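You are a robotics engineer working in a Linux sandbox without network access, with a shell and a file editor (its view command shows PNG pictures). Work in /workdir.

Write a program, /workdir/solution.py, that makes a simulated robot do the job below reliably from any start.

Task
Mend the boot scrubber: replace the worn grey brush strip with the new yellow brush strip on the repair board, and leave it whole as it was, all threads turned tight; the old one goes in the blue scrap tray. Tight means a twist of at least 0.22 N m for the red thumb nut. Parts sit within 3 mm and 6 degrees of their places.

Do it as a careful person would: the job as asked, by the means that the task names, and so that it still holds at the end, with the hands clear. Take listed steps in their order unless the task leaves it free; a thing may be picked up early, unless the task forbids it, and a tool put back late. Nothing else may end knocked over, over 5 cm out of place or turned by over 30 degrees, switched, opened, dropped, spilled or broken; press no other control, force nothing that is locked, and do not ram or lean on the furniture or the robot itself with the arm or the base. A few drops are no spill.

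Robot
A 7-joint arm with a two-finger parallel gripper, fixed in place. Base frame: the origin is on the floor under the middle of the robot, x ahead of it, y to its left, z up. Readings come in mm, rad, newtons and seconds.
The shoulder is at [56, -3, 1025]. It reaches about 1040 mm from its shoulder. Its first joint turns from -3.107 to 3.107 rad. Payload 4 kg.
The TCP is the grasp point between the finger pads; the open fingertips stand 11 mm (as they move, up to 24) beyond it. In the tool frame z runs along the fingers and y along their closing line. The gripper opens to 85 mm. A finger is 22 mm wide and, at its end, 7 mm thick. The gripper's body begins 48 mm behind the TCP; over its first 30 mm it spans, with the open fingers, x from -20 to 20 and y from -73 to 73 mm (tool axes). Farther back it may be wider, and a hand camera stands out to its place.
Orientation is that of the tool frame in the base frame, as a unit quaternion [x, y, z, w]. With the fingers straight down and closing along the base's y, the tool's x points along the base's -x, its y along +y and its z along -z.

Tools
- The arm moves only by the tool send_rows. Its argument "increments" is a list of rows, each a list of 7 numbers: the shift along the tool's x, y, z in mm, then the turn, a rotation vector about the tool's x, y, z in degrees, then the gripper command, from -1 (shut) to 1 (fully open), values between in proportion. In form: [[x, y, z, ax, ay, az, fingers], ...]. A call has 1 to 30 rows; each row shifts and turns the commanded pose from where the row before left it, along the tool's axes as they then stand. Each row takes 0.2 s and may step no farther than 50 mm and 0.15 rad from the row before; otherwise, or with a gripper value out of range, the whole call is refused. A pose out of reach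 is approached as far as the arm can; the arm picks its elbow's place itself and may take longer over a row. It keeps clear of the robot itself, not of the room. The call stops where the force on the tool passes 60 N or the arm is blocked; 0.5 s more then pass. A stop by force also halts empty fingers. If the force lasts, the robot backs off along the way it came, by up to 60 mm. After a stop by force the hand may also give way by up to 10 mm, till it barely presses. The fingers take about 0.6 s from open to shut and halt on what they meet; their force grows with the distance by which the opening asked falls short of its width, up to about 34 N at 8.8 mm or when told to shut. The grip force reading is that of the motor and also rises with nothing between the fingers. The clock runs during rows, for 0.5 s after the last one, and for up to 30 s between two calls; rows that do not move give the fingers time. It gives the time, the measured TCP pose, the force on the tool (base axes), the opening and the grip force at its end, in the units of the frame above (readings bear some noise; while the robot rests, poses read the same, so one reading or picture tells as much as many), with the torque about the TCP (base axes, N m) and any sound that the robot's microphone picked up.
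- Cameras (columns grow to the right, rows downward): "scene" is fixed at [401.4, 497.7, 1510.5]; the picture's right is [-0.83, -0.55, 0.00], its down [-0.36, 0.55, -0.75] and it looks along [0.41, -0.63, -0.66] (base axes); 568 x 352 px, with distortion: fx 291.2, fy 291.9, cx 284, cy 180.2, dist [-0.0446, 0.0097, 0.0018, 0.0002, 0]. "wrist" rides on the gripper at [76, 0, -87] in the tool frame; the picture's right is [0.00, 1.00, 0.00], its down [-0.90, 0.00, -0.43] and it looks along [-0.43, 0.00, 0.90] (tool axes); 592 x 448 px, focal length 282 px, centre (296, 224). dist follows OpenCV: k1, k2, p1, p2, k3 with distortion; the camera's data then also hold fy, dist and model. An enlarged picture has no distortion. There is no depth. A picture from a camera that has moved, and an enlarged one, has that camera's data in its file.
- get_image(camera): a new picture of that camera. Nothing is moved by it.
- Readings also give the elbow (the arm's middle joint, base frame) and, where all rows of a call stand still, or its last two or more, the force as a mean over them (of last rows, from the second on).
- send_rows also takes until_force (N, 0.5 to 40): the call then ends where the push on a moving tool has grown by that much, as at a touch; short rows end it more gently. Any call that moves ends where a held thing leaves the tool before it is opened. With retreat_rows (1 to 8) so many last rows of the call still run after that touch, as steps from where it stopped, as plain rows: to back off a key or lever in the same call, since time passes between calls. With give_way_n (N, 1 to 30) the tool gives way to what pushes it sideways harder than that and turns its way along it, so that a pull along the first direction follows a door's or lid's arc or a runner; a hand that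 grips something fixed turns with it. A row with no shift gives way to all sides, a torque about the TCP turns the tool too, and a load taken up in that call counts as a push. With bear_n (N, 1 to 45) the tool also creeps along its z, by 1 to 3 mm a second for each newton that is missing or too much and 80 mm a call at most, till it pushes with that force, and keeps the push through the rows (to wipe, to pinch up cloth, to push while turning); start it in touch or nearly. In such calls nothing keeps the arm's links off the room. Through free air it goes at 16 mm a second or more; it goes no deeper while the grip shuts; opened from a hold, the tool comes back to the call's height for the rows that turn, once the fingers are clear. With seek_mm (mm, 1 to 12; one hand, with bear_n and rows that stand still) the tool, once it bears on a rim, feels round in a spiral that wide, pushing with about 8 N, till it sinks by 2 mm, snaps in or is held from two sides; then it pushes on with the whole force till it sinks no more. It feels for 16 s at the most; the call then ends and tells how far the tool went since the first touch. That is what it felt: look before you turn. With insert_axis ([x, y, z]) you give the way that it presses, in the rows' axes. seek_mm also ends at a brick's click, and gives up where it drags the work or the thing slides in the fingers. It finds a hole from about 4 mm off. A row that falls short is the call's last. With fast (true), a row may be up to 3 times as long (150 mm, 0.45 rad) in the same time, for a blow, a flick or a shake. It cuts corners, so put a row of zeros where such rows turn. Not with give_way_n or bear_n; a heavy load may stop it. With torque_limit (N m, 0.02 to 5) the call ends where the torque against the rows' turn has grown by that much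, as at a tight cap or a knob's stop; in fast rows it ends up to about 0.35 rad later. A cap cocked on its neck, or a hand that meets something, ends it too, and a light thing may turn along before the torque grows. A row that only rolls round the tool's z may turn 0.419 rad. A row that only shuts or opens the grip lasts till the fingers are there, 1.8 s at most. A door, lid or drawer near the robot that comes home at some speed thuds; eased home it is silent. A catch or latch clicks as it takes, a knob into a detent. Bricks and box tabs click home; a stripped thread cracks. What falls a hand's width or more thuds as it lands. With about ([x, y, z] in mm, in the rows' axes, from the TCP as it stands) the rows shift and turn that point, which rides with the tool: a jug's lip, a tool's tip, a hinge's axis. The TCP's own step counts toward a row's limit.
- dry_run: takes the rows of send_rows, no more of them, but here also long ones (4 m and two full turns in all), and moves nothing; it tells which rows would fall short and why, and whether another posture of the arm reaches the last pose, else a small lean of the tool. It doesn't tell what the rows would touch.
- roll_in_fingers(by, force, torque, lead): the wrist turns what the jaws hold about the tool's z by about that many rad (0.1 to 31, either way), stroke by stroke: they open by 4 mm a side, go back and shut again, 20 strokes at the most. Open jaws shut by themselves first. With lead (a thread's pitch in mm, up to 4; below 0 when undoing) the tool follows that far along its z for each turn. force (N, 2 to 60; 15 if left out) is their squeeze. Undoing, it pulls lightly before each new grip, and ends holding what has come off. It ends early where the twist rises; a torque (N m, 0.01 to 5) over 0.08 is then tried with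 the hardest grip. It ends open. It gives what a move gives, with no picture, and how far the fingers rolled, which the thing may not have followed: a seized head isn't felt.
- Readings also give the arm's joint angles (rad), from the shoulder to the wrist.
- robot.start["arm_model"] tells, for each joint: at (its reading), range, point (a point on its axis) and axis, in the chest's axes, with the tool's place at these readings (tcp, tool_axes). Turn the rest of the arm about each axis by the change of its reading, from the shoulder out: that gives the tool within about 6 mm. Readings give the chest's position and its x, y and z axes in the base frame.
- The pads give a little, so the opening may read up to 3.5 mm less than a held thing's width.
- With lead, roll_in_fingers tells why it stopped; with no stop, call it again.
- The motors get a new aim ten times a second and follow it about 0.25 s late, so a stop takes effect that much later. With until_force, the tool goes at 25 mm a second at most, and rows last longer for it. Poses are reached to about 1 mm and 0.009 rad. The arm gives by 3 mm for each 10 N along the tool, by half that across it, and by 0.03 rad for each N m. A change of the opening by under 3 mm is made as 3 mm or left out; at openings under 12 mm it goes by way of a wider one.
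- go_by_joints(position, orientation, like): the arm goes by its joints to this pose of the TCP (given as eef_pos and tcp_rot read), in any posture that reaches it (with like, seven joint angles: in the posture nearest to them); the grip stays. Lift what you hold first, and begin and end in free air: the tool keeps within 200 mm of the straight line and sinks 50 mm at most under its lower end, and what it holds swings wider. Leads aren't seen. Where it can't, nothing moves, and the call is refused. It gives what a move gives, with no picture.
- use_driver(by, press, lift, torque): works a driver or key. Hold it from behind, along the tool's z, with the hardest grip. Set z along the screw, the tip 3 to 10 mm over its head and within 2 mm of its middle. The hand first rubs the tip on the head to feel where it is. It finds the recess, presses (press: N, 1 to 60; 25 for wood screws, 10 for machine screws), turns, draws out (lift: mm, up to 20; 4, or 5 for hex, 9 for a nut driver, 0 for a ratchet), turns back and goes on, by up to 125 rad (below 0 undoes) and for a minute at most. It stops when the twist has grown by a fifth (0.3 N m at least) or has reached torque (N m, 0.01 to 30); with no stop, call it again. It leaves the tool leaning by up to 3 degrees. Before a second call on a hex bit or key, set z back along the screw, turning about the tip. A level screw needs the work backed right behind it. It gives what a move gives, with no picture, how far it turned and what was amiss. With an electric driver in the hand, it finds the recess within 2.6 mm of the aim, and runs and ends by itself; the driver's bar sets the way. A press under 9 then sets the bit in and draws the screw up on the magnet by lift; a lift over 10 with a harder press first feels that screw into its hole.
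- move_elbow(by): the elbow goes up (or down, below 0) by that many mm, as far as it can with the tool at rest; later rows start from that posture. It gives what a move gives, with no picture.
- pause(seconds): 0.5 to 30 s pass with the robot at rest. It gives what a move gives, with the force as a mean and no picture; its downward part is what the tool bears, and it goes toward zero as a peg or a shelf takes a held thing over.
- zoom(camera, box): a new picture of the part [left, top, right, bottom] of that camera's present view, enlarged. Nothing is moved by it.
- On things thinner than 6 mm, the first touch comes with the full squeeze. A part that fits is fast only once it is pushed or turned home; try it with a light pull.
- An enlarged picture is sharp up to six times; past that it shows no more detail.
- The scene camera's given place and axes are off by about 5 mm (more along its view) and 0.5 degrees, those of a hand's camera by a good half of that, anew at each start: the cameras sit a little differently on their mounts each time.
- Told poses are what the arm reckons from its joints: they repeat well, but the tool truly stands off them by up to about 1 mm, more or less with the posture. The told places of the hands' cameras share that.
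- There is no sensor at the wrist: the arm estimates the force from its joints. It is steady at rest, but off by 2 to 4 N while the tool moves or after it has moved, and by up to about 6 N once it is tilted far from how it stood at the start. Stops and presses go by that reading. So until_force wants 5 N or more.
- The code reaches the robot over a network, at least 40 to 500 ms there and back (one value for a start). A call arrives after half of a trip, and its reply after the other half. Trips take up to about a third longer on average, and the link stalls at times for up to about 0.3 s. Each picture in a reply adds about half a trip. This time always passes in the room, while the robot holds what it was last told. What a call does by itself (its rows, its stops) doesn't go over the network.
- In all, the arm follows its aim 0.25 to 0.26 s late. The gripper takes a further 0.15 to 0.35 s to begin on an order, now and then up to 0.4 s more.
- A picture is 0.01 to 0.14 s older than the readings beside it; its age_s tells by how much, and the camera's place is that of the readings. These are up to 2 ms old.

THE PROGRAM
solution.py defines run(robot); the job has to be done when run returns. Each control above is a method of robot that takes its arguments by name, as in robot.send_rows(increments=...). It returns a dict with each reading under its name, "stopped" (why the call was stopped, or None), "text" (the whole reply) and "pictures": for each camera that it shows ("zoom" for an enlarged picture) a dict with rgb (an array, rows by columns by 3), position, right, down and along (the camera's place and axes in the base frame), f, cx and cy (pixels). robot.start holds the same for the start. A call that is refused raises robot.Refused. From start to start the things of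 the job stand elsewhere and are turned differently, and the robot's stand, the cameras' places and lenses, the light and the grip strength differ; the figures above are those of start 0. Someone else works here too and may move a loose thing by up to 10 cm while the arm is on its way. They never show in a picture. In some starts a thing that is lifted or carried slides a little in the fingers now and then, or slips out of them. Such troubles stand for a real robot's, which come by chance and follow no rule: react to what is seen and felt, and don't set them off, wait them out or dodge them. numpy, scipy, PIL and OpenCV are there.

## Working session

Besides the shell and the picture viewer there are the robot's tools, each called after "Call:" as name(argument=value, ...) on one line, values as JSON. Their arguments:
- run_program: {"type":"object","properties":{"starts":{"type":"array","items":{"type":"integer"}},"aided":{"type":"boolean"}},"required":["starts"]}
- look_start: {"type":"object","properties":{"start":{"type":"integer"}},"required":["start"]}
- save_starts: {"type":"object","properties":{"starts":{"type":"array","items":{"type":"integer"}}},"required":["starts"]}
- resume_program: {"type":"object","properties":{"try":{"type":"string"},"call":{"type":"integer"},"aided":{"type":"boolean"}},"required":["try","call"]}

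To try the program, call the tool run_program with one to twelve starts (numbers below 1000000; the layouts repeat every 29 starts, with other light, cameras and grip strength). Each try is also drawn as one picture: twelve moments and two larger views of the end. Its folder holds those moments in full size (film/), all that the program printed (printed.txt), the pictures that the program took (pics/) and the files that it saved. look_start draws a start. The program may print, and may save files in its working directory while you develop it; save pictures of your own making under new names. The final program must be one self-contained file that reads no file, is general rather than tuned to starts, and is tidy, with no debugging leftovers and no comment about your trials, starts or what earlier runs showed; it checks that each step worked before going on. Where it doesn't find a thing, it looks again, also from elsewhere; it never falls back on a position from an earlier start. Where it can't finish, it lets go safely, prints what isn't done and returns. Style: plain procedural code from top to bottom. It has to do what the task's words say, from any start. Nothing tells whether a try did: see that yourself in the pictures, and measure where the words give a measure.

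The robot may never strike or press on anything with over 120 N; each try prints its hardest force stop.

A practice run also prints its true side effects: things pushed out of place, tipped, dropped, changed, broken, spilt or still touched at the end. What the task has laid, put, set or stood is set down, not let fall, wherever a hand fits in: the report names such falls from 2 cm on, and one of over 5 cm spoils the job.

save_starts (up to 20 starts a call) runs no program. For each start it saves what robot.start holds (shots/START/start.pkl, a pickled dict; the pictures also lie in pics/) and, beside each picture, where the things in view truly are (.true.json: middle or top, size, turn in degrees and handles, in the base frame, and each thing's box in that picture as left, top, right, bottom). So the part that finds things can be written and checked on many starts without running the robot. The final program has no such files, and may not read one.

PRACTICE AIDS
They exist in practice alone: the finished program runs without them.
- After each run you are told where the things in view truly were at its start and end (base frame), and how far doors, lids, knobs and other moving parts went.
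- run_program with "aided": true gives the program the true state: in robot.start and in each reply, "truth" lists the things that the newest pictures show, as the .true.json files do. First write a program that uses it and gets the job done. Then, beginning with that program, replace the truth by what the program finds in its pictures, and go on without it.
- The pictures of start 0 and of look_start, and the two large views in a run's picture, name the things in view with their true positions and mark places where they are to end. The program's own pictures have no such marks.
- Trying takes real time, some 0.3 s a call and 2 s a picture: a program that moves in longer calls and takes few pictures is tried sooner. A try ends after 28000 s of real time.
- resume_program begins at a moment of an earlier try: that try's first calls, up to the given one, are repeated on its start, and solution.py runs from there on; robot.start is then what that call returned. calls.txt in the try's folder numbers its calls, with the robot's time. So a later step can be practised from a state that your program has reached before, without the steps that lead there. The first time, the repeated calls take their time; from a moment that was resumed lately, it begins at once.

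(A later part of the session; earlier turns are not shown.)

```bash
cd /workdir; ls; cat lib.py; cat aided.py
```

```text
__pycache__
aided.py
lib.py
pics
runs
sheet.py
shots
solution.py
start0
summ.py
tmp
import numpy as np, cv2
from scipy.spatial.transform import Rotation as Rot
def RD(yaw=0.0, lean=0.0):
    # yaw 0: tool x -> +base x (camera on the far side); lean>0: fingers point toward +x(base)
    return Rot.from_euler('y',-lean,degrees=True).as_matrix()@Rot.from_euler('z',yaw,degrees=True).as_matrix()@np.diag([1.,-1,-1])
def G(mm): return float(np.clip(mm/42.5-1,-1,1))
class Arm:
    def __init__(s,robot):
        s.r=robot; s.last=robot.start; s.sync(); s.g=-1.0 if s.last['grasp_force']>10 else G(s.last['opening'])
    def meas(s): return np.array(s.last['eef_pos'],float), Rot.from_quat(s.last['tcp_rot']).as_matrix()
    def sync(s): s.p,s.R=s.meas()
    def home(s,p=(550,-90,1050),R=None):
        R=RD() if R is None else R
        s.last=s.r.go_by_joints(position=list(p),orientation=Rot.from_matrix(R).as_quat().tolist(),like=[0,0.6,0,1.2,0,1.3,0]); s.p=np.array(p,float); s.R=R; s.show('home')
    def rows(s,p,R,step=40,ang=0.13,g=None):
        if g is None: g=s.g
        p=np.array(p,float)
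        rv=Rot.from_matrix(s.R.T@R).as_rotvec()
        n=max(1,int(np.ceil(np.linalg.norm(p-s.p)/step)),int(np.ceil(np.linalg.norm(rv)/ang)))
        out=[];Rc=s.R.copy();dR=Rot.from_rotvec(rv/n).as_matrix()
        for i in range(n):
            out.append([*map(float,Rc.T@(p-s.p)/n),*map(float,np.degrees(rv/n)),float(g)]);Rc=Rc@dR
        return out
    def go(s,p=None,R=None,step=40,g=None,hold=0,**kw):
        if R is None: R=s.R
        p=s.p if p is None else np.array(p,float)
        if g is not None: s.g=g
        rows=s.rows(p,R,step)+[[0,0,0,0,0,0,s.g]]*hold
        for i in range(0,len(rows),30):
            s.last=s.r.send_rows(increments=rows[i:i+30],**kw)
            if s.last['stopped']: break
        if s.last['stopped']:
            d=p-s.p; n=np.linalg.norm(d)
            if n>0: d=d/n; s.p=s.p+d*((s.meas()[0]-s.p)@d)
        else: s.p,s.R=p,R
        s.show('go %s'%np.round(p,1))
        return s.last
    def show(s,tag):
        l=s.last
        ex=[x for x in l['text'].split('\n') if not x.startswith(('time','eef','tcp','force','ft_','opening','grasp','joint','elbow','chest'))]
        print(tag,'t',l['time'],'pos',l['eef_pos'],'q',l['tcp_rot'],'F',l['force'],'T',l['ft_torque'],'open',l['opening'],l['grasp_force'],ex)
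    def roll(s,**kw):
        s.last=s.r.roll_in_fingers(**kw); s.sync(); s.show('roll %s'%kw); return s.last
    def pic(s,names=()):
        r=s.r.get_image(camera='wrist')
        for t in r.get('truth',[]):
            if any(n in t['name'] for n in names): print('    ',t['name'],t.get('centre'),t.get('yaw'),t.get('tilt'),t.get('foot_top_z'))
        return r['pictures']['wrist']
    def spin(s,deg,dz=0.0,g=None,pre=0,step=23.5,**kw):
        # deg>0: clockwise from above (tighten); dz along tool z
        if g is not None: s.g=g
        n=max(1,int(np.ceil(abs(deg)/step)))
        rows=[[0,0,0,0,0,0,s.g]]*pre+[[0,0,dz/n,0,0,deg/n,s.g]]*n
        s.last=s.r.send_rows(increments=rows,**kw)
        f=1.0
        if s.last['stopped']:
            a=np.degrees(Rot.from_matrix(s.R.T@s.meas()[1]).as_rotvec()[2]); f=((a*np.sign(deg)+10)%360-10)/abs(deg)
        s.p=s.p+s.R[:,2]*dz*f; s.R=s.R@Rot.from_euler('z',deg*f,degrees=True).as_matrix()
        s.show('spin %.1f'%(deg*f)); print('      j7',s.last['joint angles'][6]); return s.last
import sys,json; sys.path.insert(0,'/workdir')
import numpy as np, pickle
from scipy.spatial.transform import Rotation as Rot
from lib import Arm,G
def TR(yaw=0.0,lean=0.0):
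    return Rot.from_euler('ZY',[yaw,-lean],degrees=True).as_matrix()@np.diag([1.,-1,-1])
V=lambda *a: np.array(a,float)
LOG=[]
def run(robot):
    a=Arm(robot); T={}
    def shot(tag,P=None,half=50):
        if P is None: r=robot.get_image(camera='wrist'); pic=r['pictures']['wrist']
        else:
            p,R=a.meas(); d=R.T@(P-p)-[76.6,0,-87.6]; al=d@[-.431,0,.902]
            u,v=296+282.1*d[1]/al,224+282.1*(d@[-.902,0,-.431])/al
            u=np.clip(u,half*1.32,592-half*1.32); v=np.clip(v,half,448-half)
            r=robot.zoom(camera='wrist',box=[int(u-half*1.32),int(v-half),int(u+half*1.32),int(v+half)]); pic=r['pictures']['zoom']
        T['t']=r['truth']
        LOG.append(dict(tag=tag,pic=pic,truth=r['truth'],eef=a.last['eef_pos'],q=a.last['tcp_rot'],opening=a.last['opening']))
        print('SHOT',tag,a.last['time'],[(t['name'][:9],t['centre'],t['yaw'],t['tilt']) for t in r['truth'] if 'centre' in t and any(k in t['name'] for k in('strip','side b','nut','frame','tray')) and not (t['name'].startswith('yellow') and t['centre'][2]==786 and t['yaw']==-90 and abs(t['centre'][0]-S[0]+27)>5)])
    def near(name,P):
        return min((t for t in T['t'] if name in t['name'] and 'centre' in t),key=lambda t:np.linalg.norm(V(*t['centre'])-P))
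    def held(w):
        if not abs(a.last['opening']-w)<4: raise RuntimeError('lost')
    def turn(p,y0,y1,**kw):
        a.spin(-(y1-y0),-(p[2]-a.p[2]),**kw)
    try:
        S=V(0,0,0)
        a.home((600,-80,1100),TR(0,20)); shot('survey')
        S=V(*near('frame',S)['centre']); S[2]=0
        studs={-1:S+[0,-95,0],1:S+[0,95,0]}
        for sd in (1,-1):
            N=studs[sd]+[0,0,874]
            for yaw,lean,off in ((0,20,(-30,0,60)),(80,0,(0,0,14)),(-80,0,(0,0,14))):
                a.go([*(N+off)[:2],max(a.p[2],890)]) if off[2]>50 and a.p[2]<920 else None
                a.go(N+off,TR(yaw,lean),hold=1); shot(f'cal{sd}',N)
            a.go(N+[-60,0,45],TR(0,10))
        a.go(S+[-70,0,960],TR(0,20),hold=1); shot('frame0')
        npark={-1:S+[-165,-45,0],1:S+[-165,45,0]}; bpark={-1:S+[-60,-185,0],1:S+[-60,-260,0]}
        for sd in (-1,1):
            N=studs[sd]; az=np.degrees(np.arctan2(N[1],N[0]-60))
            a.go(N+[-60,0,915],TR(az),g=G(48)); a.go(N+[0,0,895]); a.spin(165); a.go(N+[0,0,883],step=10)
            for i in range(10):
                a.go(g=-1); a.spin(-330,-330/360); p=a.p.copy(); z=a.last['eef_pos'][2]
                if i>=5:
                    a.go(p+[0,0,5],step=2,until_force=7)
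                    if a.last['eef_pos'][2]>z+2.5: break
                    a.go(p)
                a.go(g=G(46)); a.spin(330)
            a.go(N+[0,0,896]); a.go(N+[-60,0,896],step=20); a.spin(165+az); shot('nut_held'); held(34)
            a.go(npark[sd]+[0,0,896],TR(0),step=30); a.go(npark[sd]+[0,0,792],step=30); held(34); a.go(npark[sd]+[0,0,778],step=2,until_force=5)
            a.go(g=G(48)); a.go(npark[sd]+[0,0,915])
        for sd in (-1,1):
            N=studs[sd]
            a.go(N+[0,0,925],TR(0,15),g=G(46),hold=1); shot('brush_on'); shot('stud_in_brush',N+[0,0,866])
            a.go(N+[0,0,866],step=20); a.go(g=-1)
            a.go(N+[0,0,956],step=10); shot('brush_held'); held(30)
            a.go(bpark[sd]+[0,0,956],step=30); held(30); a.go(bpark[sd]+[0,0,848],step=30); shot('brush_held_low'); held(30); a.go(bpark[sd]+[0,0,830],step=2,until_force=5)
            a.go(g=G(46)); a.go(bpark[sd]+[0,0,925])
        a.go(S+[-70,0,960],TR(0,20),hold=1); shot('frame1')
        for sd in (-1,1):
            a.go(studs[sd]+[0,0,925],TR(0,15),hold=1); shot('stud',studs[sd]+[0,0,866])
        a.go(S+[-90,220,990],TR(0,20),hold=1); shot('side_survey')
        tray=near('blue scrap',S); TP=V(*tray['centre']); TP[2]=0; ty=(tray['yaw']+180)%180-90
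        W=S+[-27,0,0]; sy=-90 if S[1]<0 else 90
        a.go(W+[0,0,920],TR(sy,15),g=G(44),hold=1); shot('worn_hover')
        a.go(W+[0,0,830],step=30); a.go(W+[0,0,797],step=4,until_force=8); a.go(g=-1); shot('worn_grip')
        a.go(W+[0,0,915],step=15); shot('worn_held'); held(36)
        a.go(TP+[0,0,915],TR(ty,15),step=30); shot('over_tray'); held(36)
        tray=near('blue scrap',S); TP=V(*tray['centre']); TP[2]=0; ty=(tray['yaw']+180)%180-90
        a.go(TP+[0,0,915],TR(ty,15),step=30)
        a.go(TP+[0,0,805],step=30); held(36); a.go(TP+[0,0,785],step=2,until_force=5); a.go(g=G(46)); a.go(TP+[0,0,925])
        a.go(S+[-90,170,990],TR(0,20),hold=1); shot('side_survey2')
        new=[t for t in T['t'] if t['name'].startswith('yellow b') and t['centre'][2]<780][0]
        for k in range(2):
            P=V(*new['centre']); P[2]=0; ny=(new['yaw']+90)%180-90
            a.go(P+[0,0,890],TR(ny,15),g=G(48),hold=1); shot('new_hover')
            new=[t for t in T['t'] if t['name'].startswith('yellow b') and t['centre'][2]<780][0]
            if np.linalg.norm(V(*new['centre'])[:2]-P[:2])<2: break
        a.go(P+[0,0,820],step=30); a.go(P+[0,0,789],step=4,until_force=8); a.go(g=-1); shot('new_grip')
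        a.go(P+[0,0,915],step=25); held(36)
        a.go(W+[0,0,915],TR(sy,15),step=30); a.go(W+[0,0,845],step=25,hold=1); shot('new_held'); held(36)
        shot('new_held_zoom',a.p+TR(sy)[:,0]*95-[0,0,12],70)
        a.go(W+[0,0,790],step=2.5,until_force=6); shot('new_in')
        a.go(g=G(44)); a.go(W+[0,0,920],step=25)
        a.go(S+[-70,0,960],TR(0,20),hold=1); shot('frame2')
        for sd in (1,-1):
            N=studs[sd]; B=bpark[sd]
            a.go(B+[-20,0,960],TR(0,20),g=G(46),hold=1); shot('park_survey')
            a.go(B+[0,0,900],TR(0,15),hold=1); shot('brush_parked')
            t=near('side b',B+[0,-10*sd,795]); c=V(*t['centre'])+[0,10*sd,0]; c[2]=0
            if np.linalg.norm(c-B)>3: raise RuntimeError('brush moved')
            a.go(B+[0,0,840],step=20); a.go(g=-1); a.go(B+[0,0,956],step=30); held(30)
            a.go(N+[0,0,956],step=30,hold=1); shot('brush_held2'); held(30)
            shot('brush_held_zoom',a.p+[50,0,-9],150)
            for dx,dy in ((0,0),(1.5,0),(-1.5,0),(0,1.5),(0,-1.5)):
                a.go(N+[dx,dy,951]); a.go(N+[dx,dy,938],step=1.5,until_force=6)
                if not a.last['stopped']: break
            else: raise RuntimeError('no hole')
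            a.go(N+[0,0,858],step=5,until_force=8); a.go(g=G(46)); a.go(N+[0,0,925],hold=1); shot('stud_in_brush2',N+[0,0,866])
        for sd in (-1,1):
            N=studs[sd]; B=npark[sd]; az=np.degrees(np.arctan2(N[1],N[0]-60))
            a.go(B+[0,0,915],TR(0),g=G(48),hold=1); shot('nut_parked')
            t=near('nut',B+[0,0,767]); c=V(*t['centre']); c[2]=0
            if np.linalg.norm(c-B)>3: raise RuntimeError('nut moved')
            a.go(B+[0,0,830],hold=1); shot('nut_parked_zoom',B+[0,0,776])
            a.go(B+[0,0,785],step=20); a.go(g=-1); a.go(B+[0,0,896],step=30); a.go(N+[-60,0,896],TR(az),step=30); a.spin(-165); a.go(N+[0,0,896],step=20,hold=1); held(34)
            shot('nut_held_zoom',a.p-[0,0,9])
            for dx,dy in ((0,0),(1,0),(-1,0),(0,1),(0,-1),(1,1),(-1,1),(1,-1),(-1,-1)):
                a.go(N+[dx,dy,895]); a.go(N+[dx,dy,884],step=1.5,until_force=6)
                if a.last['eef_pos'][2]<890: break
            else: raise RuntimeError('no nut hole')
            a.go(a.p-[0,0,0.7])
            for i in range(12):
                r=a.spin(330,330/360,torque_limit=0.32)
                if r['stopped']: break
                a.go(g=G(46)); a.spin(-330); a.go(g=-1)
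            a.spin(30,step=3,torque_limit=0.3) if a.last['joint angles'][6]>-2.4 else None
            a.go(g=G(46)); a.go(N+[0,0,895]); a.go(N+[-60,0,915]); a.spin(-np.degrees(-a.last['joint angles'][6])); shot('nut_done')
        a.go(S+[-70,0,960],TR(0,20),hold=1); shot('frame3')
    except RuntimeError as e:
        print('FAILED',e); robot.pause(seconds=1); shot('fail'); a.go([a.p[0]-40,a.p[1],960],TR(0,20)); shot('fail2'); robot.get_image(camera='scene')
    finally:
        pickle.dump(LOG,open('log.pkl','wb'))
```

```bash
cd /workdir; ls runs; ls runs/016_start0; nproc; free -g; python3 -c "import cv2,scipy,numpy;print(cv2.__version__,scipy.__version__,numpy.__version__)"
```

```text
002_start1
004_start0
005_start0
006_start7
007_start0
008_start0
009_start0
010_start0
011_start0
012_start0
013_start0
014_start0
015_start0
015_start4
015_start5
016_start0
016_start1
016_start13
016_start20
016_start22
016_start23
016_start26
016_start28
016_start3
016_start4
016_start7
016_start9
calls.txt
film
film.png
log.pkl
pics
printed.txt
solution.py
2
               total        used        free      shared  buff/cache   available
Mem:               3           0           3           0           0           3
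Swap:              0           0           0
4.12.0 1.16.1 2.3.5
```

```bash
cd /workdir; for s in 0 9 26; do echo "== $s"; python3 - <<EOF
import pickle
L=pickle.load(open('runs/016_start$s/log.pkl','rb'))
for e in L:
    f=[t for t in e['truth'] if 'frame' in t['name'] or 'pan' in t['name']]
    print(e['tag'],e['eef'],[(t['name'],t.get('centre'),t.get('yaw')) for t in f])
EOF
done
```

```text
== 0
survey [599.9, -79.9, 1099.8] [('boot scrubber frame', [650.0, -190.0, 813.0], -90.0)]
cal1 [619.7, -95.3, 933.8] [('boot scrubber frame', [650.0, -190.0, 813.0], -90.0)]
cal1 [650.0, -95.1, 887.4] [('boot scrubber frame', [650.0, -190.0, 813.0], -90.0)]
cal1 [649.7, -95.2, 887.4] [('boot scrubber frame', [650.0, -190.0, 813.0], -90.0)]
cal-1 [618.9, -285.2, 935.2] [('boot scrubber frame', [650.0, -190.0, 813.0], -90.0)]
cal-1 [649.2, -285.4, 888.0] [('boot scrubber frame', [650.0, -190.0, 813.0], -90.0)]
cal-1 [649.5, -285.7, 888.0] [('boot scrubber frame', [650.0, -190.0, 813.0], -90.0)]
frame0 [578.9, -190.3, 960.1] [('boot scrubber frame', [650.0, -190.0, 813.0], -90.0)]
nut_held [589.5, -285.6, 896.1] [('boot scrubber frame', [650.0, -190.0, 813.0], -90.0)]
nut_held [589.8, -94.9, 897.0] [('boot scrubber frame', [650.0, -190.0, 813.0], -90.0)]
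brush_on [649.6, -285.6, 925.4] [('boot scrubber frame', [650.0, -190.0, 813.0], -90.0)]
stud_in_brush [649.6, -285.6, 925.4] [('boot scrubber frame', [650.0, -190.0, 813.0], -90.0)]
brush_held [649.2, -285.2, 956.8] [('boot scrubber frame', [650.0, -190.0, 813.0], -90.0)]
brush_held_low [589.7, -375.6, 848.9] [('boot scrubber frame', [650.0, -190.0, 813.0], -90.0)]
brush_on [648.7, -94.9, 923.6] [('boot scrubber frame', [650.0, -190.0, 813.0], -90.0)]
stud_in_brush [648.7, -94.9, 923.6] [('boot scrubber frame', [650.0, -190.0, 813.0], -90.0)]
brush_held [648.7, -94.5, 955.5] [('boot scrubber frame', [650.0, -190.0, 813.0], -90.0)]
brush_held_low [589.2, -450.7, 849.1] [('boot scrubber frame', [650.0, -190.0, 813.0], -90.0)]
frame1 [577.7, -190.5, 959.5] [('boot scrubber frame', [650.0, -190.0, 813.0], -90.0)]
stud [648.0, -285.7, 924.0] [('boot scrubber frame', [650.0, -190.0, 813.0], -90.0)]
stud [648.0, -94.7, 924.5] [('boot scrubber frame', [650.0, -190.0, 813.0], -90.0)]
side_survey [558.2, 29.7, 988.0] [('boot scrubber frame', [650.0, -190.0, 813.0], -90.0)]
worn_hover [621.1, -190.4, 919.4] [('boot scrubber frame', [650.0, -190.0, 813.0], -90.0)]
worn_grip [622.0, -191.0, 796.3] [('boot scrubber frame', [649.0, -190.0, 813.0], -90.0)]
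worn_held [621.1, -190.5, 914.5] [('boot scrubber frame', [649.0, -190.0, 813.0], -90.0)]
over_tray [622.4, 87.8, 913.1] [('boot scrubber frame', [649.0, -190.0, 813.0], -90.0)]
side_survey2 [558.2, -20.9, 990.4] [('boot scrubber frame', [649.0, -190.0, 813.0], -90.0)]
new_hover [623.4, -16.0, 889.9] [('boot scrubber frame', [649.0, -190.0, 813.0], -90.0)]
new_grip [623.2, -15.9, 790.3] [('boot scrubber frame', [649.0, -190.0, 813.0], -90.0)]
new_held [621.7, -191.1, 846.7] [('boot scrubber frame', [649.0, -190.0, 813.0], -90.0)]
new_held_zoom [621.7, -191.1, 846.7] [('boot scrubber frame', [649.0, -190.0, 813.0], -90.0)]
new_in [621.6, -191.4, 815.6] [('boot scrubber frame', [649.0, -190.0, 813.0], -90.0)]
frame2 [578.2, -190.6, 961.0] [('boot scrubber frame', [649.0, -190.0, 813.0], -90.0)]
park_survey [569.8, -450.2, 961.7] [('boot scrubber frame', [649.0, -190.0, 813.0], -90.0)]
brush_parked [588.8, -450.9, 901.5] [('boot scrubber frame', [649.0, -190.0, 813.0], -90.0)]
brush_held2 [649.2, -95.9, 956.7] [('boot scrubber frame', [649.0, -190.0, 813.0], -90.0)]
brush_held_zoom [649.2, -95.9, 956.7] [('boot scrubber frame', [649.0, -190.0, 813.0], -90.0)]
stud_in_brush2 [648.3, -96.2, 925.1] [('boot scrubber frame', [649.0, -190.0, 813.0], -90.0)]
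park_survey [568.7, -375.8, 961.3] [('boot scrubber frame', [649.0, -190.0, 813.0], -90.0)]
brush_parked [589.2, -376.0, 901.2] [('boot scrubber frame', [649.0, -190.0, 813.0], -90.0)]
brush_held2 [648.7, -286.0, 956.7] [('boot scrubber frame', [649.0, -190.0, 813.0], -90.0)]
brush_held_zoom [648.7, -286.0, 956.7] [('boot scrubber frame', [649.0, -190.0, 813.0], -90.0)]
stud_in_brush2 [648.9, -285.9, 925.5] [('boot scrubber frame', [649.0, -190.0, 813.0], -90.0)]
nut_parked [483.7, -236.0, 915.6] [('boot scrubber frame', [649.0, -190.0, 813.0], -90.0)]
nut_parked_zoom [483.4, -236.6, 830.9] [('boot scrubber frame', [649.0, -190.0, 813.0], -90.0)]
nut_held_zoom [642.0, -290.2, 895.2] [('boot scrubber frame', [711.0, -210.0, 813.0], -63.0)]
nut_done [588.8, -285.2, 909.7] [('boot scrubber frame', [710.0, -210.0, 813.0], -63.0)]
nut_parked [482.4, -145.3, 908.4] [('boot scrubber frame', [710.0, -210.0, 813.0], -63.0)]
nut_parked_zoom [483.3, -146.4, 823.6] [('boot scrubber frame', [710.0, -210.0, 813.0], -63.0)]
nut_held_zoom [648.4, -95.6, 888.9] [('boot scrubber frame', [710.0, -210.0, 813.0], -63.0)]
nut_done [590.6, -92.8, 917.9] [('boot scrubber frame', [703.0, -169.0, 813.0], -69.0)]
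frame3 [579.3, -188.7, 963.5] [('boot scrubber frame', [703.0, -169.0, 813.0], -69.0)]
== 9
survey [600.2, -80.3, 1099.5] [('boot scrubber frame', [650.0, -140.0, 813.0], -90.0)]
cal1 [620.2, -45.2, 933.4] [('boot scrubber frame', [650.0, -140.0, 813.0], -90.0)]
cal1 [650.5, -44.7, 887.8] [('boot scrubber frame', [650.0, -140.0, 813.0], -90.0)]
cal1 [650.0, -45.2, 887.9] [('boot scrubber frame', [650.0, -140.0, 813.0], -90.0)]
cal-1 [619.6, -235.3, 934.8] [('boot scrubber frame', [650.0, -140.0, 813.0], -90.0)]
cal-1 [649.5, -235.2, 887.9] [('boot scrubber frame', [650.0, -140.0, 813.0], -90.0)]
cal-1 [649.8, -235.4, 887.9] [('boot scrubber frame', [650.0, -140.0, 813.0], -90.0)]
frame0 [579.3, -140.3, 959.5] [('boot scrubber frame', [650.0, -140.0, 813.0], -90.0)]
nut_held [589.8, -235.3, 897.1] [('boot scrubber frame', [650.0, -140.0, 813.0], -90.0)]
nut_held [589.3, -45.2, 897.3] [('boot scrubber frame', [650.0, -140.0, 813.0], -90.0)]
brush_on [649.7, -236.2, 925.2] [('boot scrubber frame', [650.0, -140.0, 813.0], -90.0)]
stud_in_brush [649.7, -236.2, 925.2] [('boot scrubber frame', [650.0, -140.0, 813.0], -90.0)]
brush_held [649.1, -235.4, 956.7] [('boot scrubber frame', [650.0, -140.0, 813.0], -90.0)]
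brush_held_low [588.8, -325.9, 848.5] [('boot scrubber frame', [650.0, -140.0, 813.0], -90.0)]
brush_on [649.5, -44.9, 923.6] [('boot scrubber frame', [650.0, -140.0, 813.0], -90.0)]
stud_in_brush [649.5, -44.9, 923.6] [('boot scrubber frame', [650.0, -140.0, 813.0], -90.0)]
brush_held [649.4, -45.2, 955.4] [('boot scrubber frame', [650.0, -140.0, 813.0], -90.0)]
brush_held_low [588.3, -400.0, 848.3] [('boot scrubber frame', [650.0, -140.0, 813.0], -90.0)]
frame1 [578.4, -139.8, 959.1] [('boot scrubber frame', [650.0, -140.0, 813.0], -90.0)]
stud [648.6, -235.2, 924.2] [('boot scrubber frame', [650.0, -140.0, 813.0], -90.0)]
stud [649.1, -44.9, 923.7] [('boot scrubber frame', [650.0, -140.0, 813.0], -90.0)]
side_survey [558.7, 80.0, 988.0] [('boot scrubber frame', [650.0, -140.0, 813.0], -90.0)]
worn_hover [621.8, -140.3, 919.3] [('boot scrubber frame', [650.0, -140.0, 813.0], -90.0)]
worn_grip [622.1, -140.4, 796.4] [('boot scrubber frame', [650.0, -140.0, 813.0], -90.0)]
worn_held [621.8, -139.9, 914.5] [('boot scrubber frame', [650.0, -140.0, 813.0], -90.0)]
over_tray [623.5, 137.3, 913.7] [('boot scrubber frame', [650.0, -140.0, 813.0], -90.0)]
side_survey2 [558.8, 30.0, 990.7] [('boot scrubber frame', [650.0, -140.0, 813.0], -90.0)]
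new_hover [539.3, 59.6, 890.2] [('boot scrubber frame', [650.0, -140.0, 813.0], -90.0)]
new_grip [539.3, 59.0, 790.0] [('boot scrubber frame', [650.0, -140.0, 813.0], -90.0)]
new_held [622.2, -140.7, 846.8] [('boot scrubber frame', [650.0, -140.0, 813.0], -90.0)]
new_held_zoom [622.2, -140.7, 846.8] [('boot scrubber frame', [650.0, -140.0, 813.0], -90.0)]
new_in [622.0, -141.1, 815.1] [('boot scrubber frame', [650.0, -140.0, 813.0], -90.0)]
frame2 [578.7, -140.5, 960.2] [('boot scrubber frame', [650.0, -140.0, 813.0], -90.0)]
park_survey [569.2, -400.1, 960.6] [('boot scrubber frame', [650.0, -140.0, 813.0], -90.0)]
brush_parked [589.3, -399.8, 900.9] [('boot scrubber frame', [650.0, -140.0, 813.0], -90.0)]
brush_held2 [649.9, -44.8, 955.0] [('boot scrubber frame', [650.0, -140.0, 813.0], -90.0)]
brush_held_zoom [649.9, -44.8, 955.0] [('boot scrubber frame', [650.0, -140.0, 813.0], -90.0)]
stud_in_brush2 [649.3, -44.8, 925.0] [('boot scrubber frame', [650.0, -140.0, 813.0], -90.0)]
park_survey [568.8, -325.1, 961.2] [('boot scrubber frame', [650.0, -140.0, 813.0], -90.0)]
brush_parked [588.6, -325.6, 900.8] [('boot scrubber frame', [650.0, -140.0, 813.0], -90.0)]
brush_held2 [649.3, -235.4, 956.0] [('boot scrubber frame', [650.0, -140.0, 813.0], -90.0)]
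brush_held_zoom [649.3, -235.4, 956.0] [('boot scrubber frame', [650.0, -140.0, 813.0], -90.0)]
stud_in_brush2 [648.5, -235.7, 925.1] [('boot scrubber frame', [650.0, -140.0, 813.0], -90.0)]
nut_parked [482.7, -185.4, 915.4] [('boot scrubber frame', [650.0, -140.0, 813.0], -90.0)]
nut_parked_zoom [483.1, -186.0, 829.8] [('boot scrubber frame', [650.0, -140.0, 813.0], -90.0)]
nut_held_zoom [648.4, -235.3, 895.5] [('boot scrubber frame', [681.0, -154.0, 813.0], -75.0)]
nut_done [588.0, -235.3, 907.7] [('boot scrubber frame', [681.0, -154.0, 813.0], -75.0)]
nut_parked [484.2, -95.3, 907.9] [('boot scrubber frame', [681.0, -154.0, 813.0], -75.0)]
nut_parked_zoom [483.9, -95.9, 822.1] [('boot scrubber frame', [681.0, -154.0, 813.0], -75.0)]
nut_held_zoom [648.6, -44.8, 888.1] [('boot scrubber frame', [681.0, -154.0, 813.0], -75.0)]
nut_done [599.6, -42.4, 915.4] [('boot scrubber frame', [678.0, -153.0, 813.0], -74.0)]
frame3 [587.6, -137.5, 959.5] [('boot scrubber frame', [678.0, -153.0, 813.0], -74.0)]
== 26
survey [600.3, -80.0, 1100.6] [('boot scrubber frame', [650.0, -40.0, 813.0], -90.0)]
cal1 [619.5, 55.6, 934.4] [('boot scrubber frame', [650.0, -40.0, 813.0], -90.0)]
cal1 [649.6, 54.2, 888.5] [('boot scrubber frame', [650.0, -40.0, 813.0], -90.0)]
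cal1 [650.1, 55.3, 887.7] [('boot scrubber frame', [650.0, -40.0, 813.0], -90.0)]
cal-1 [619.2, -135.4, 935.2] [('boot scrubber frame', [650.0, -40.0, 813.0], -90.0)]
cal-1 [649.2, -135.7, 888.1] [('boot scrubber frame', [650.0, -40.0, 813.0], -90.0)]
cal-1 [649.0, -134.9, 888.6] [('boot scrubber frame', [650.0, -40.0, 813.0], -90.0)]
frame0 [579.1, -39.7, 960.4] [('boot scrubber frame', [650.0, -40.0, 813.0], -90.0)]
nut_held [589.7, -134.5, 896.7] [('boot scrubber frame', [650.0, -41.0, 813.0], -90.0)]
nut_held [589.5, 54.8, 897.2] [('boot scrubber frame', [650.0, -41.0, 813.0], -90.0)]
brush_on [650.1, -135.2, 925.0] [('boot scrubber frame', [650.0, -41.0, 813.0], -90.0)]
stud_in_brush [650.1, -135.2, 925.0] [('boot scrubber frame', [650.0, -41.0, 813.0], -90.0)]
brush_held [650.4, -135.0, 956.8] [('boot scrubber frame', [650.0, -41.0, 813.0], -90.0)]
brush_held_low [589.4, -226.0, 848.8] [('boot scrubber frame', [650.0, -41.0, 813.0], -90.0)]
brush_on [648.5, 54.4, 923.2] [('boot scrubber frame', [650.0, -41.0, 813.0], -90.0)]
stud_in_brush [648.5, 54.4, 923.2] [('boot scrubber frame', [650.0, -41.0, 813.0], -90.0)]
brush_held [648.8, 54.4, 955.3] [('boot scrubber frame', [650.0, -41.0, 813.0], -90.0)]
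brush_held_low [588.6, -300.7, 848.2] [('boot scrubber frame', [650.0, -41.0, 813.0], -90.0)]
frame1 [577.8, -40.4, 958.8] [('boot scrubber frame', [650.0, -41.0, 813.0], -90.0)]
stud [648.4, -135.4, 924.2] [('boot scrubber frame', [650.0, -41.0, 813.0], -90.0)]
stud [648.5, 53.8, 923.5] [('boot scrubber frame', [650.0, -41.0, 813.0], -90.0)]
side_survey [558.1, 179.4, 988.7] [('boot scrubber frame', [650.0, -41.0, 813.0], -90.0)]
worn_hover [621.6, -40.1, 919.1] [('boot scrubber frame', [650.0, -41.0, 813.0], -90.0)]
worn_grip [622.0, -40.5, 801.0] [('boot scrubber frame', [650.0, -41.0, 813.0], -90.0)]
worn_held [621.6, -40.7, 916.1] [('boot scrubber frame', [650.0, -41.0, 813.0], -90.0)]
over_tray [622.9, 237.1, 914.2] [('boot scrubber frame', [650.0, -41.0, 813.0], -90.0)]
side_survey2 [558.1, 129.3, 990.1] [('boot scrubber frame', [650.0, -41.0, 813.0], -90.0)]
new_hover [590.4, 138.0, 890.2] [('boot scrubber frame', [650.0, -41.0, 813.0], -90.0)]
new_grip [590.3, 137.6, 790.2] [('boot scrubber frame', [650.0, -41.0, 813.0], -90.0)]
new_held [621.7, -41.4, 846.6] [('boot scrubber frame', [650.0, -41.0, 813.0], -90.0)]
new_held_zoom [621.7, -41.4, 846.6] [('boot scrubber frame', [650.0, -41.0, 813.0], -90.0)]
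new_in [621.5, -41.1, 830.6] [('boot scrubber frame', [650.0, -41.0, 813.0], -90.0)]
frame2 [579.1, -40.9, 961.2] [('boot scrubber frame', [650.0, -41.0, 813.0], -90.0)]
park_survey [568.7, -301.3, 961.6] [('boot scrubber frame', [650.0, -41.0, 813.0], -90.0)]
brush_parked [588.7, -301.4, 901.3] [('boot scrubber frame', [650.0, -41.0, 813.0], -90.0)]
brush_held2 [649.1, 54.8, 956.7] [('boot scrubber frame', [650.0, -41.0, 813.0], -90.0)]
brush_held_zoom [649.1, 54.8, 956.7] [('boot scrubber frame', [650.0, -41.0, 813.0], -90.0)]
stud_in_brush2 [648.5, 54.0, 924.9] [('boot scrubber frame', [650.0, -41.0, 813.0], -90.0)]
park_survey [569.0, -226.1, 961.6] [('boot scrubber frame', [650.0, -41.0, 813.0], -90.0)]
brush_parked [589.1, -226.1, 900.9] [('boot scrubber frame', [650.0, -41.0, 813.0], -90.0)]
brush_held2 [648.6, -135.8, 956.4] [('boot scrubber frame', [650.0, -41.0, 813.0], -90.0)]
brush_held_zoom [648.6, -135.8, 956.4] [('boot scrubber frame', [650.0, -41.0, 813.0], -90.0)]
stud_in_brush2 [648.9, -135.6, 926.1] [('boot scrubber frame', [650.0, -41.0, 813.0], -90.0)]
nut_parked [483.5, -85.6, 915.1] [('boot scrubber frame', [650.0, -41.0, 813.0], -90.0)]
nut_parked_zoom [483.2, -86.6, 829.8] [('boot scrubber frame', [650.0, -41.0, 813.0], -90.0)]
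nut_held_zoom [639.6, -151.2, 895.5] [('boot scrubber frame', [716.0, -30.0, 813.0], -70.0)]
nut_done [581.9, -150.9, 908.9] [('boot scrubber frame', [696.0, -11.0, 813.0], -81.0)]
nut_parked [478.6, -9.0, 909.6] [('boot scrubber frame', [696.0, -11.0, 813.0], -81.0)]
nut_parked_zoom [477.3, -10.0, 823.6] [('boot scrubber frame', [696.0, -11.0, 813.0], -81.0)]
fail [643.6, 38.7, 887.2] [('boot scrubber frame', [696.0, -11.0, 813.0], -81.0)]
fail2 [604.6, 39.4, 951.8] [('boot scrubber frame', [696.0, -11.0, 813.0], -81.0)]
```

```bash
cd /workdir; python3 - <<EOF
import pickle
L=pickle.load(open('runs/016_start0/log.pkl','rb'))
for t in L[0]['truth']: print(t)
print({k:(v if k!='rgb' else v.shape) for k,v in L[0]['pic'].items()})
EOF
```

```text
{'name': 'yellow brush strip', 'centre': [569.0, -190.0, 786.0], 'size': [220.0, 36.0, 39.0], 'yaw': -90.0, 'tilt': 0, 'foot_top_z': [767.0, 806.0]}
{'name': 'yellow brush strip', 'centre': [625.0, -15.0, 778.0], 'size': [220.0, 36.0, 39.0], 'yaw': 0.0, 'tilt': 0, 'foot_top_z': [759.0, 798.0]}
{'name': 'yellow brush strip', 'centre': [677.0, -190.0, 786.0], 'size': [220.0, 36.0, 39.0], 'yaw': -90.0, 'tilt': 0, 'foot_top_z': [767.0, 806.0]}
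{'name': 'yellow brush strip', 'centre': [731.0, -190.0, 786.0], 'size': [220.0, 36.0, 39.0], 'yaw': -90.0, 'tilt': 0, 'foot_top_z': [767.0, 806.0]}
{'name': 'black side brush', 'centre': [650.0, -105.0, 821.0], 'size': [51.0, 200.0, 72.0], 'yaw': -90.0, 'tilt': 0, 'foot_top_z': [785.0, 857.0]}
{'name': 'black side brush', 'centre': [650.0, -275.0, 821.0], 'size': [51.0, 200.0, 72.0], 'yaw': 90.0, 'tilt': 0, 'foot_top_z': [785.0, 857.0]}
{'name': 'red thumb nut', 'centre': [650.0, -95.0, 865.0], 'size': [34.0, 34.0, 17.0], 'yaw': -90.0, 'tilt': 0, 'foot_top_z': [857.0, 874.0]}
{'name': 'red thumb nut', 'centre': [650.0, -285.0, 865.0], 'size': [34.0, 34.0, 17.0], 'yaw': -90.0, 'tilt': 0, 'foot_top_z': [857.0, 874.0]}
{'name': 'worn grey brush strip', 'centre': [623.0, -190.0, 785.0], 'size': [220.0, 36.0, 37.0], 'yaw': -90.0, 'tilt': 0, 'foot_top_z': [767.0, 804.0]}
{'name': 'scrap tray', 'top': [625.0, 88.0, 763.0], 'size': [79.0, 264.0], 'yaw': -90.0}
{'name': 'boot scrubber frame', 'centre': [650.0, -190.0, 813.0], 'size': [230.0, 216.0, 107.0], 'yaw': -90.0, 'tilt': 0, 'foot_top_z': [759.0, 866.0]}
{'name': 'repair board', 'centre': [625.0, -190.0, 754.0], 'size': [680.0, 380.0, 9.0], 'yaw': -90.0, 'tilt': 0, 'foot_top_z': [750.0, 759.0]}
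{'name': 'blue scrap tray', 'centre': [625.0, 88.0, 774.0], 'size': [85.0, 270.0, 30.0], 'yaw': -90.0, 'tilt': 0, 'foot_top_z': [759.0, 789.0]}
{'name': 'boot scrubber leaflet', 'centre': [941.0, -159.0, 883.0], 'size': [420.0, 193.0, 265.0], 'yaw': -89.0, 'tilt': 0, 'foot_top_z': [750.0, 1015.0]}
{'position': array([ 642.5,  -79.4, 1208.1]), 'right': array([-3.2e-03, -1.0e+00,  7.0e-04]), 'down': array([-0.9952,  0.0033,  0.0984]), 'along': array([-9.840e-02, -3.000e-04, -9.952e-01]), 'f': 282.1, 'cx': 296.0, 'cy': 224.0, 'age_s': 0.054, 'rgb': (448, 592, 3)}
```

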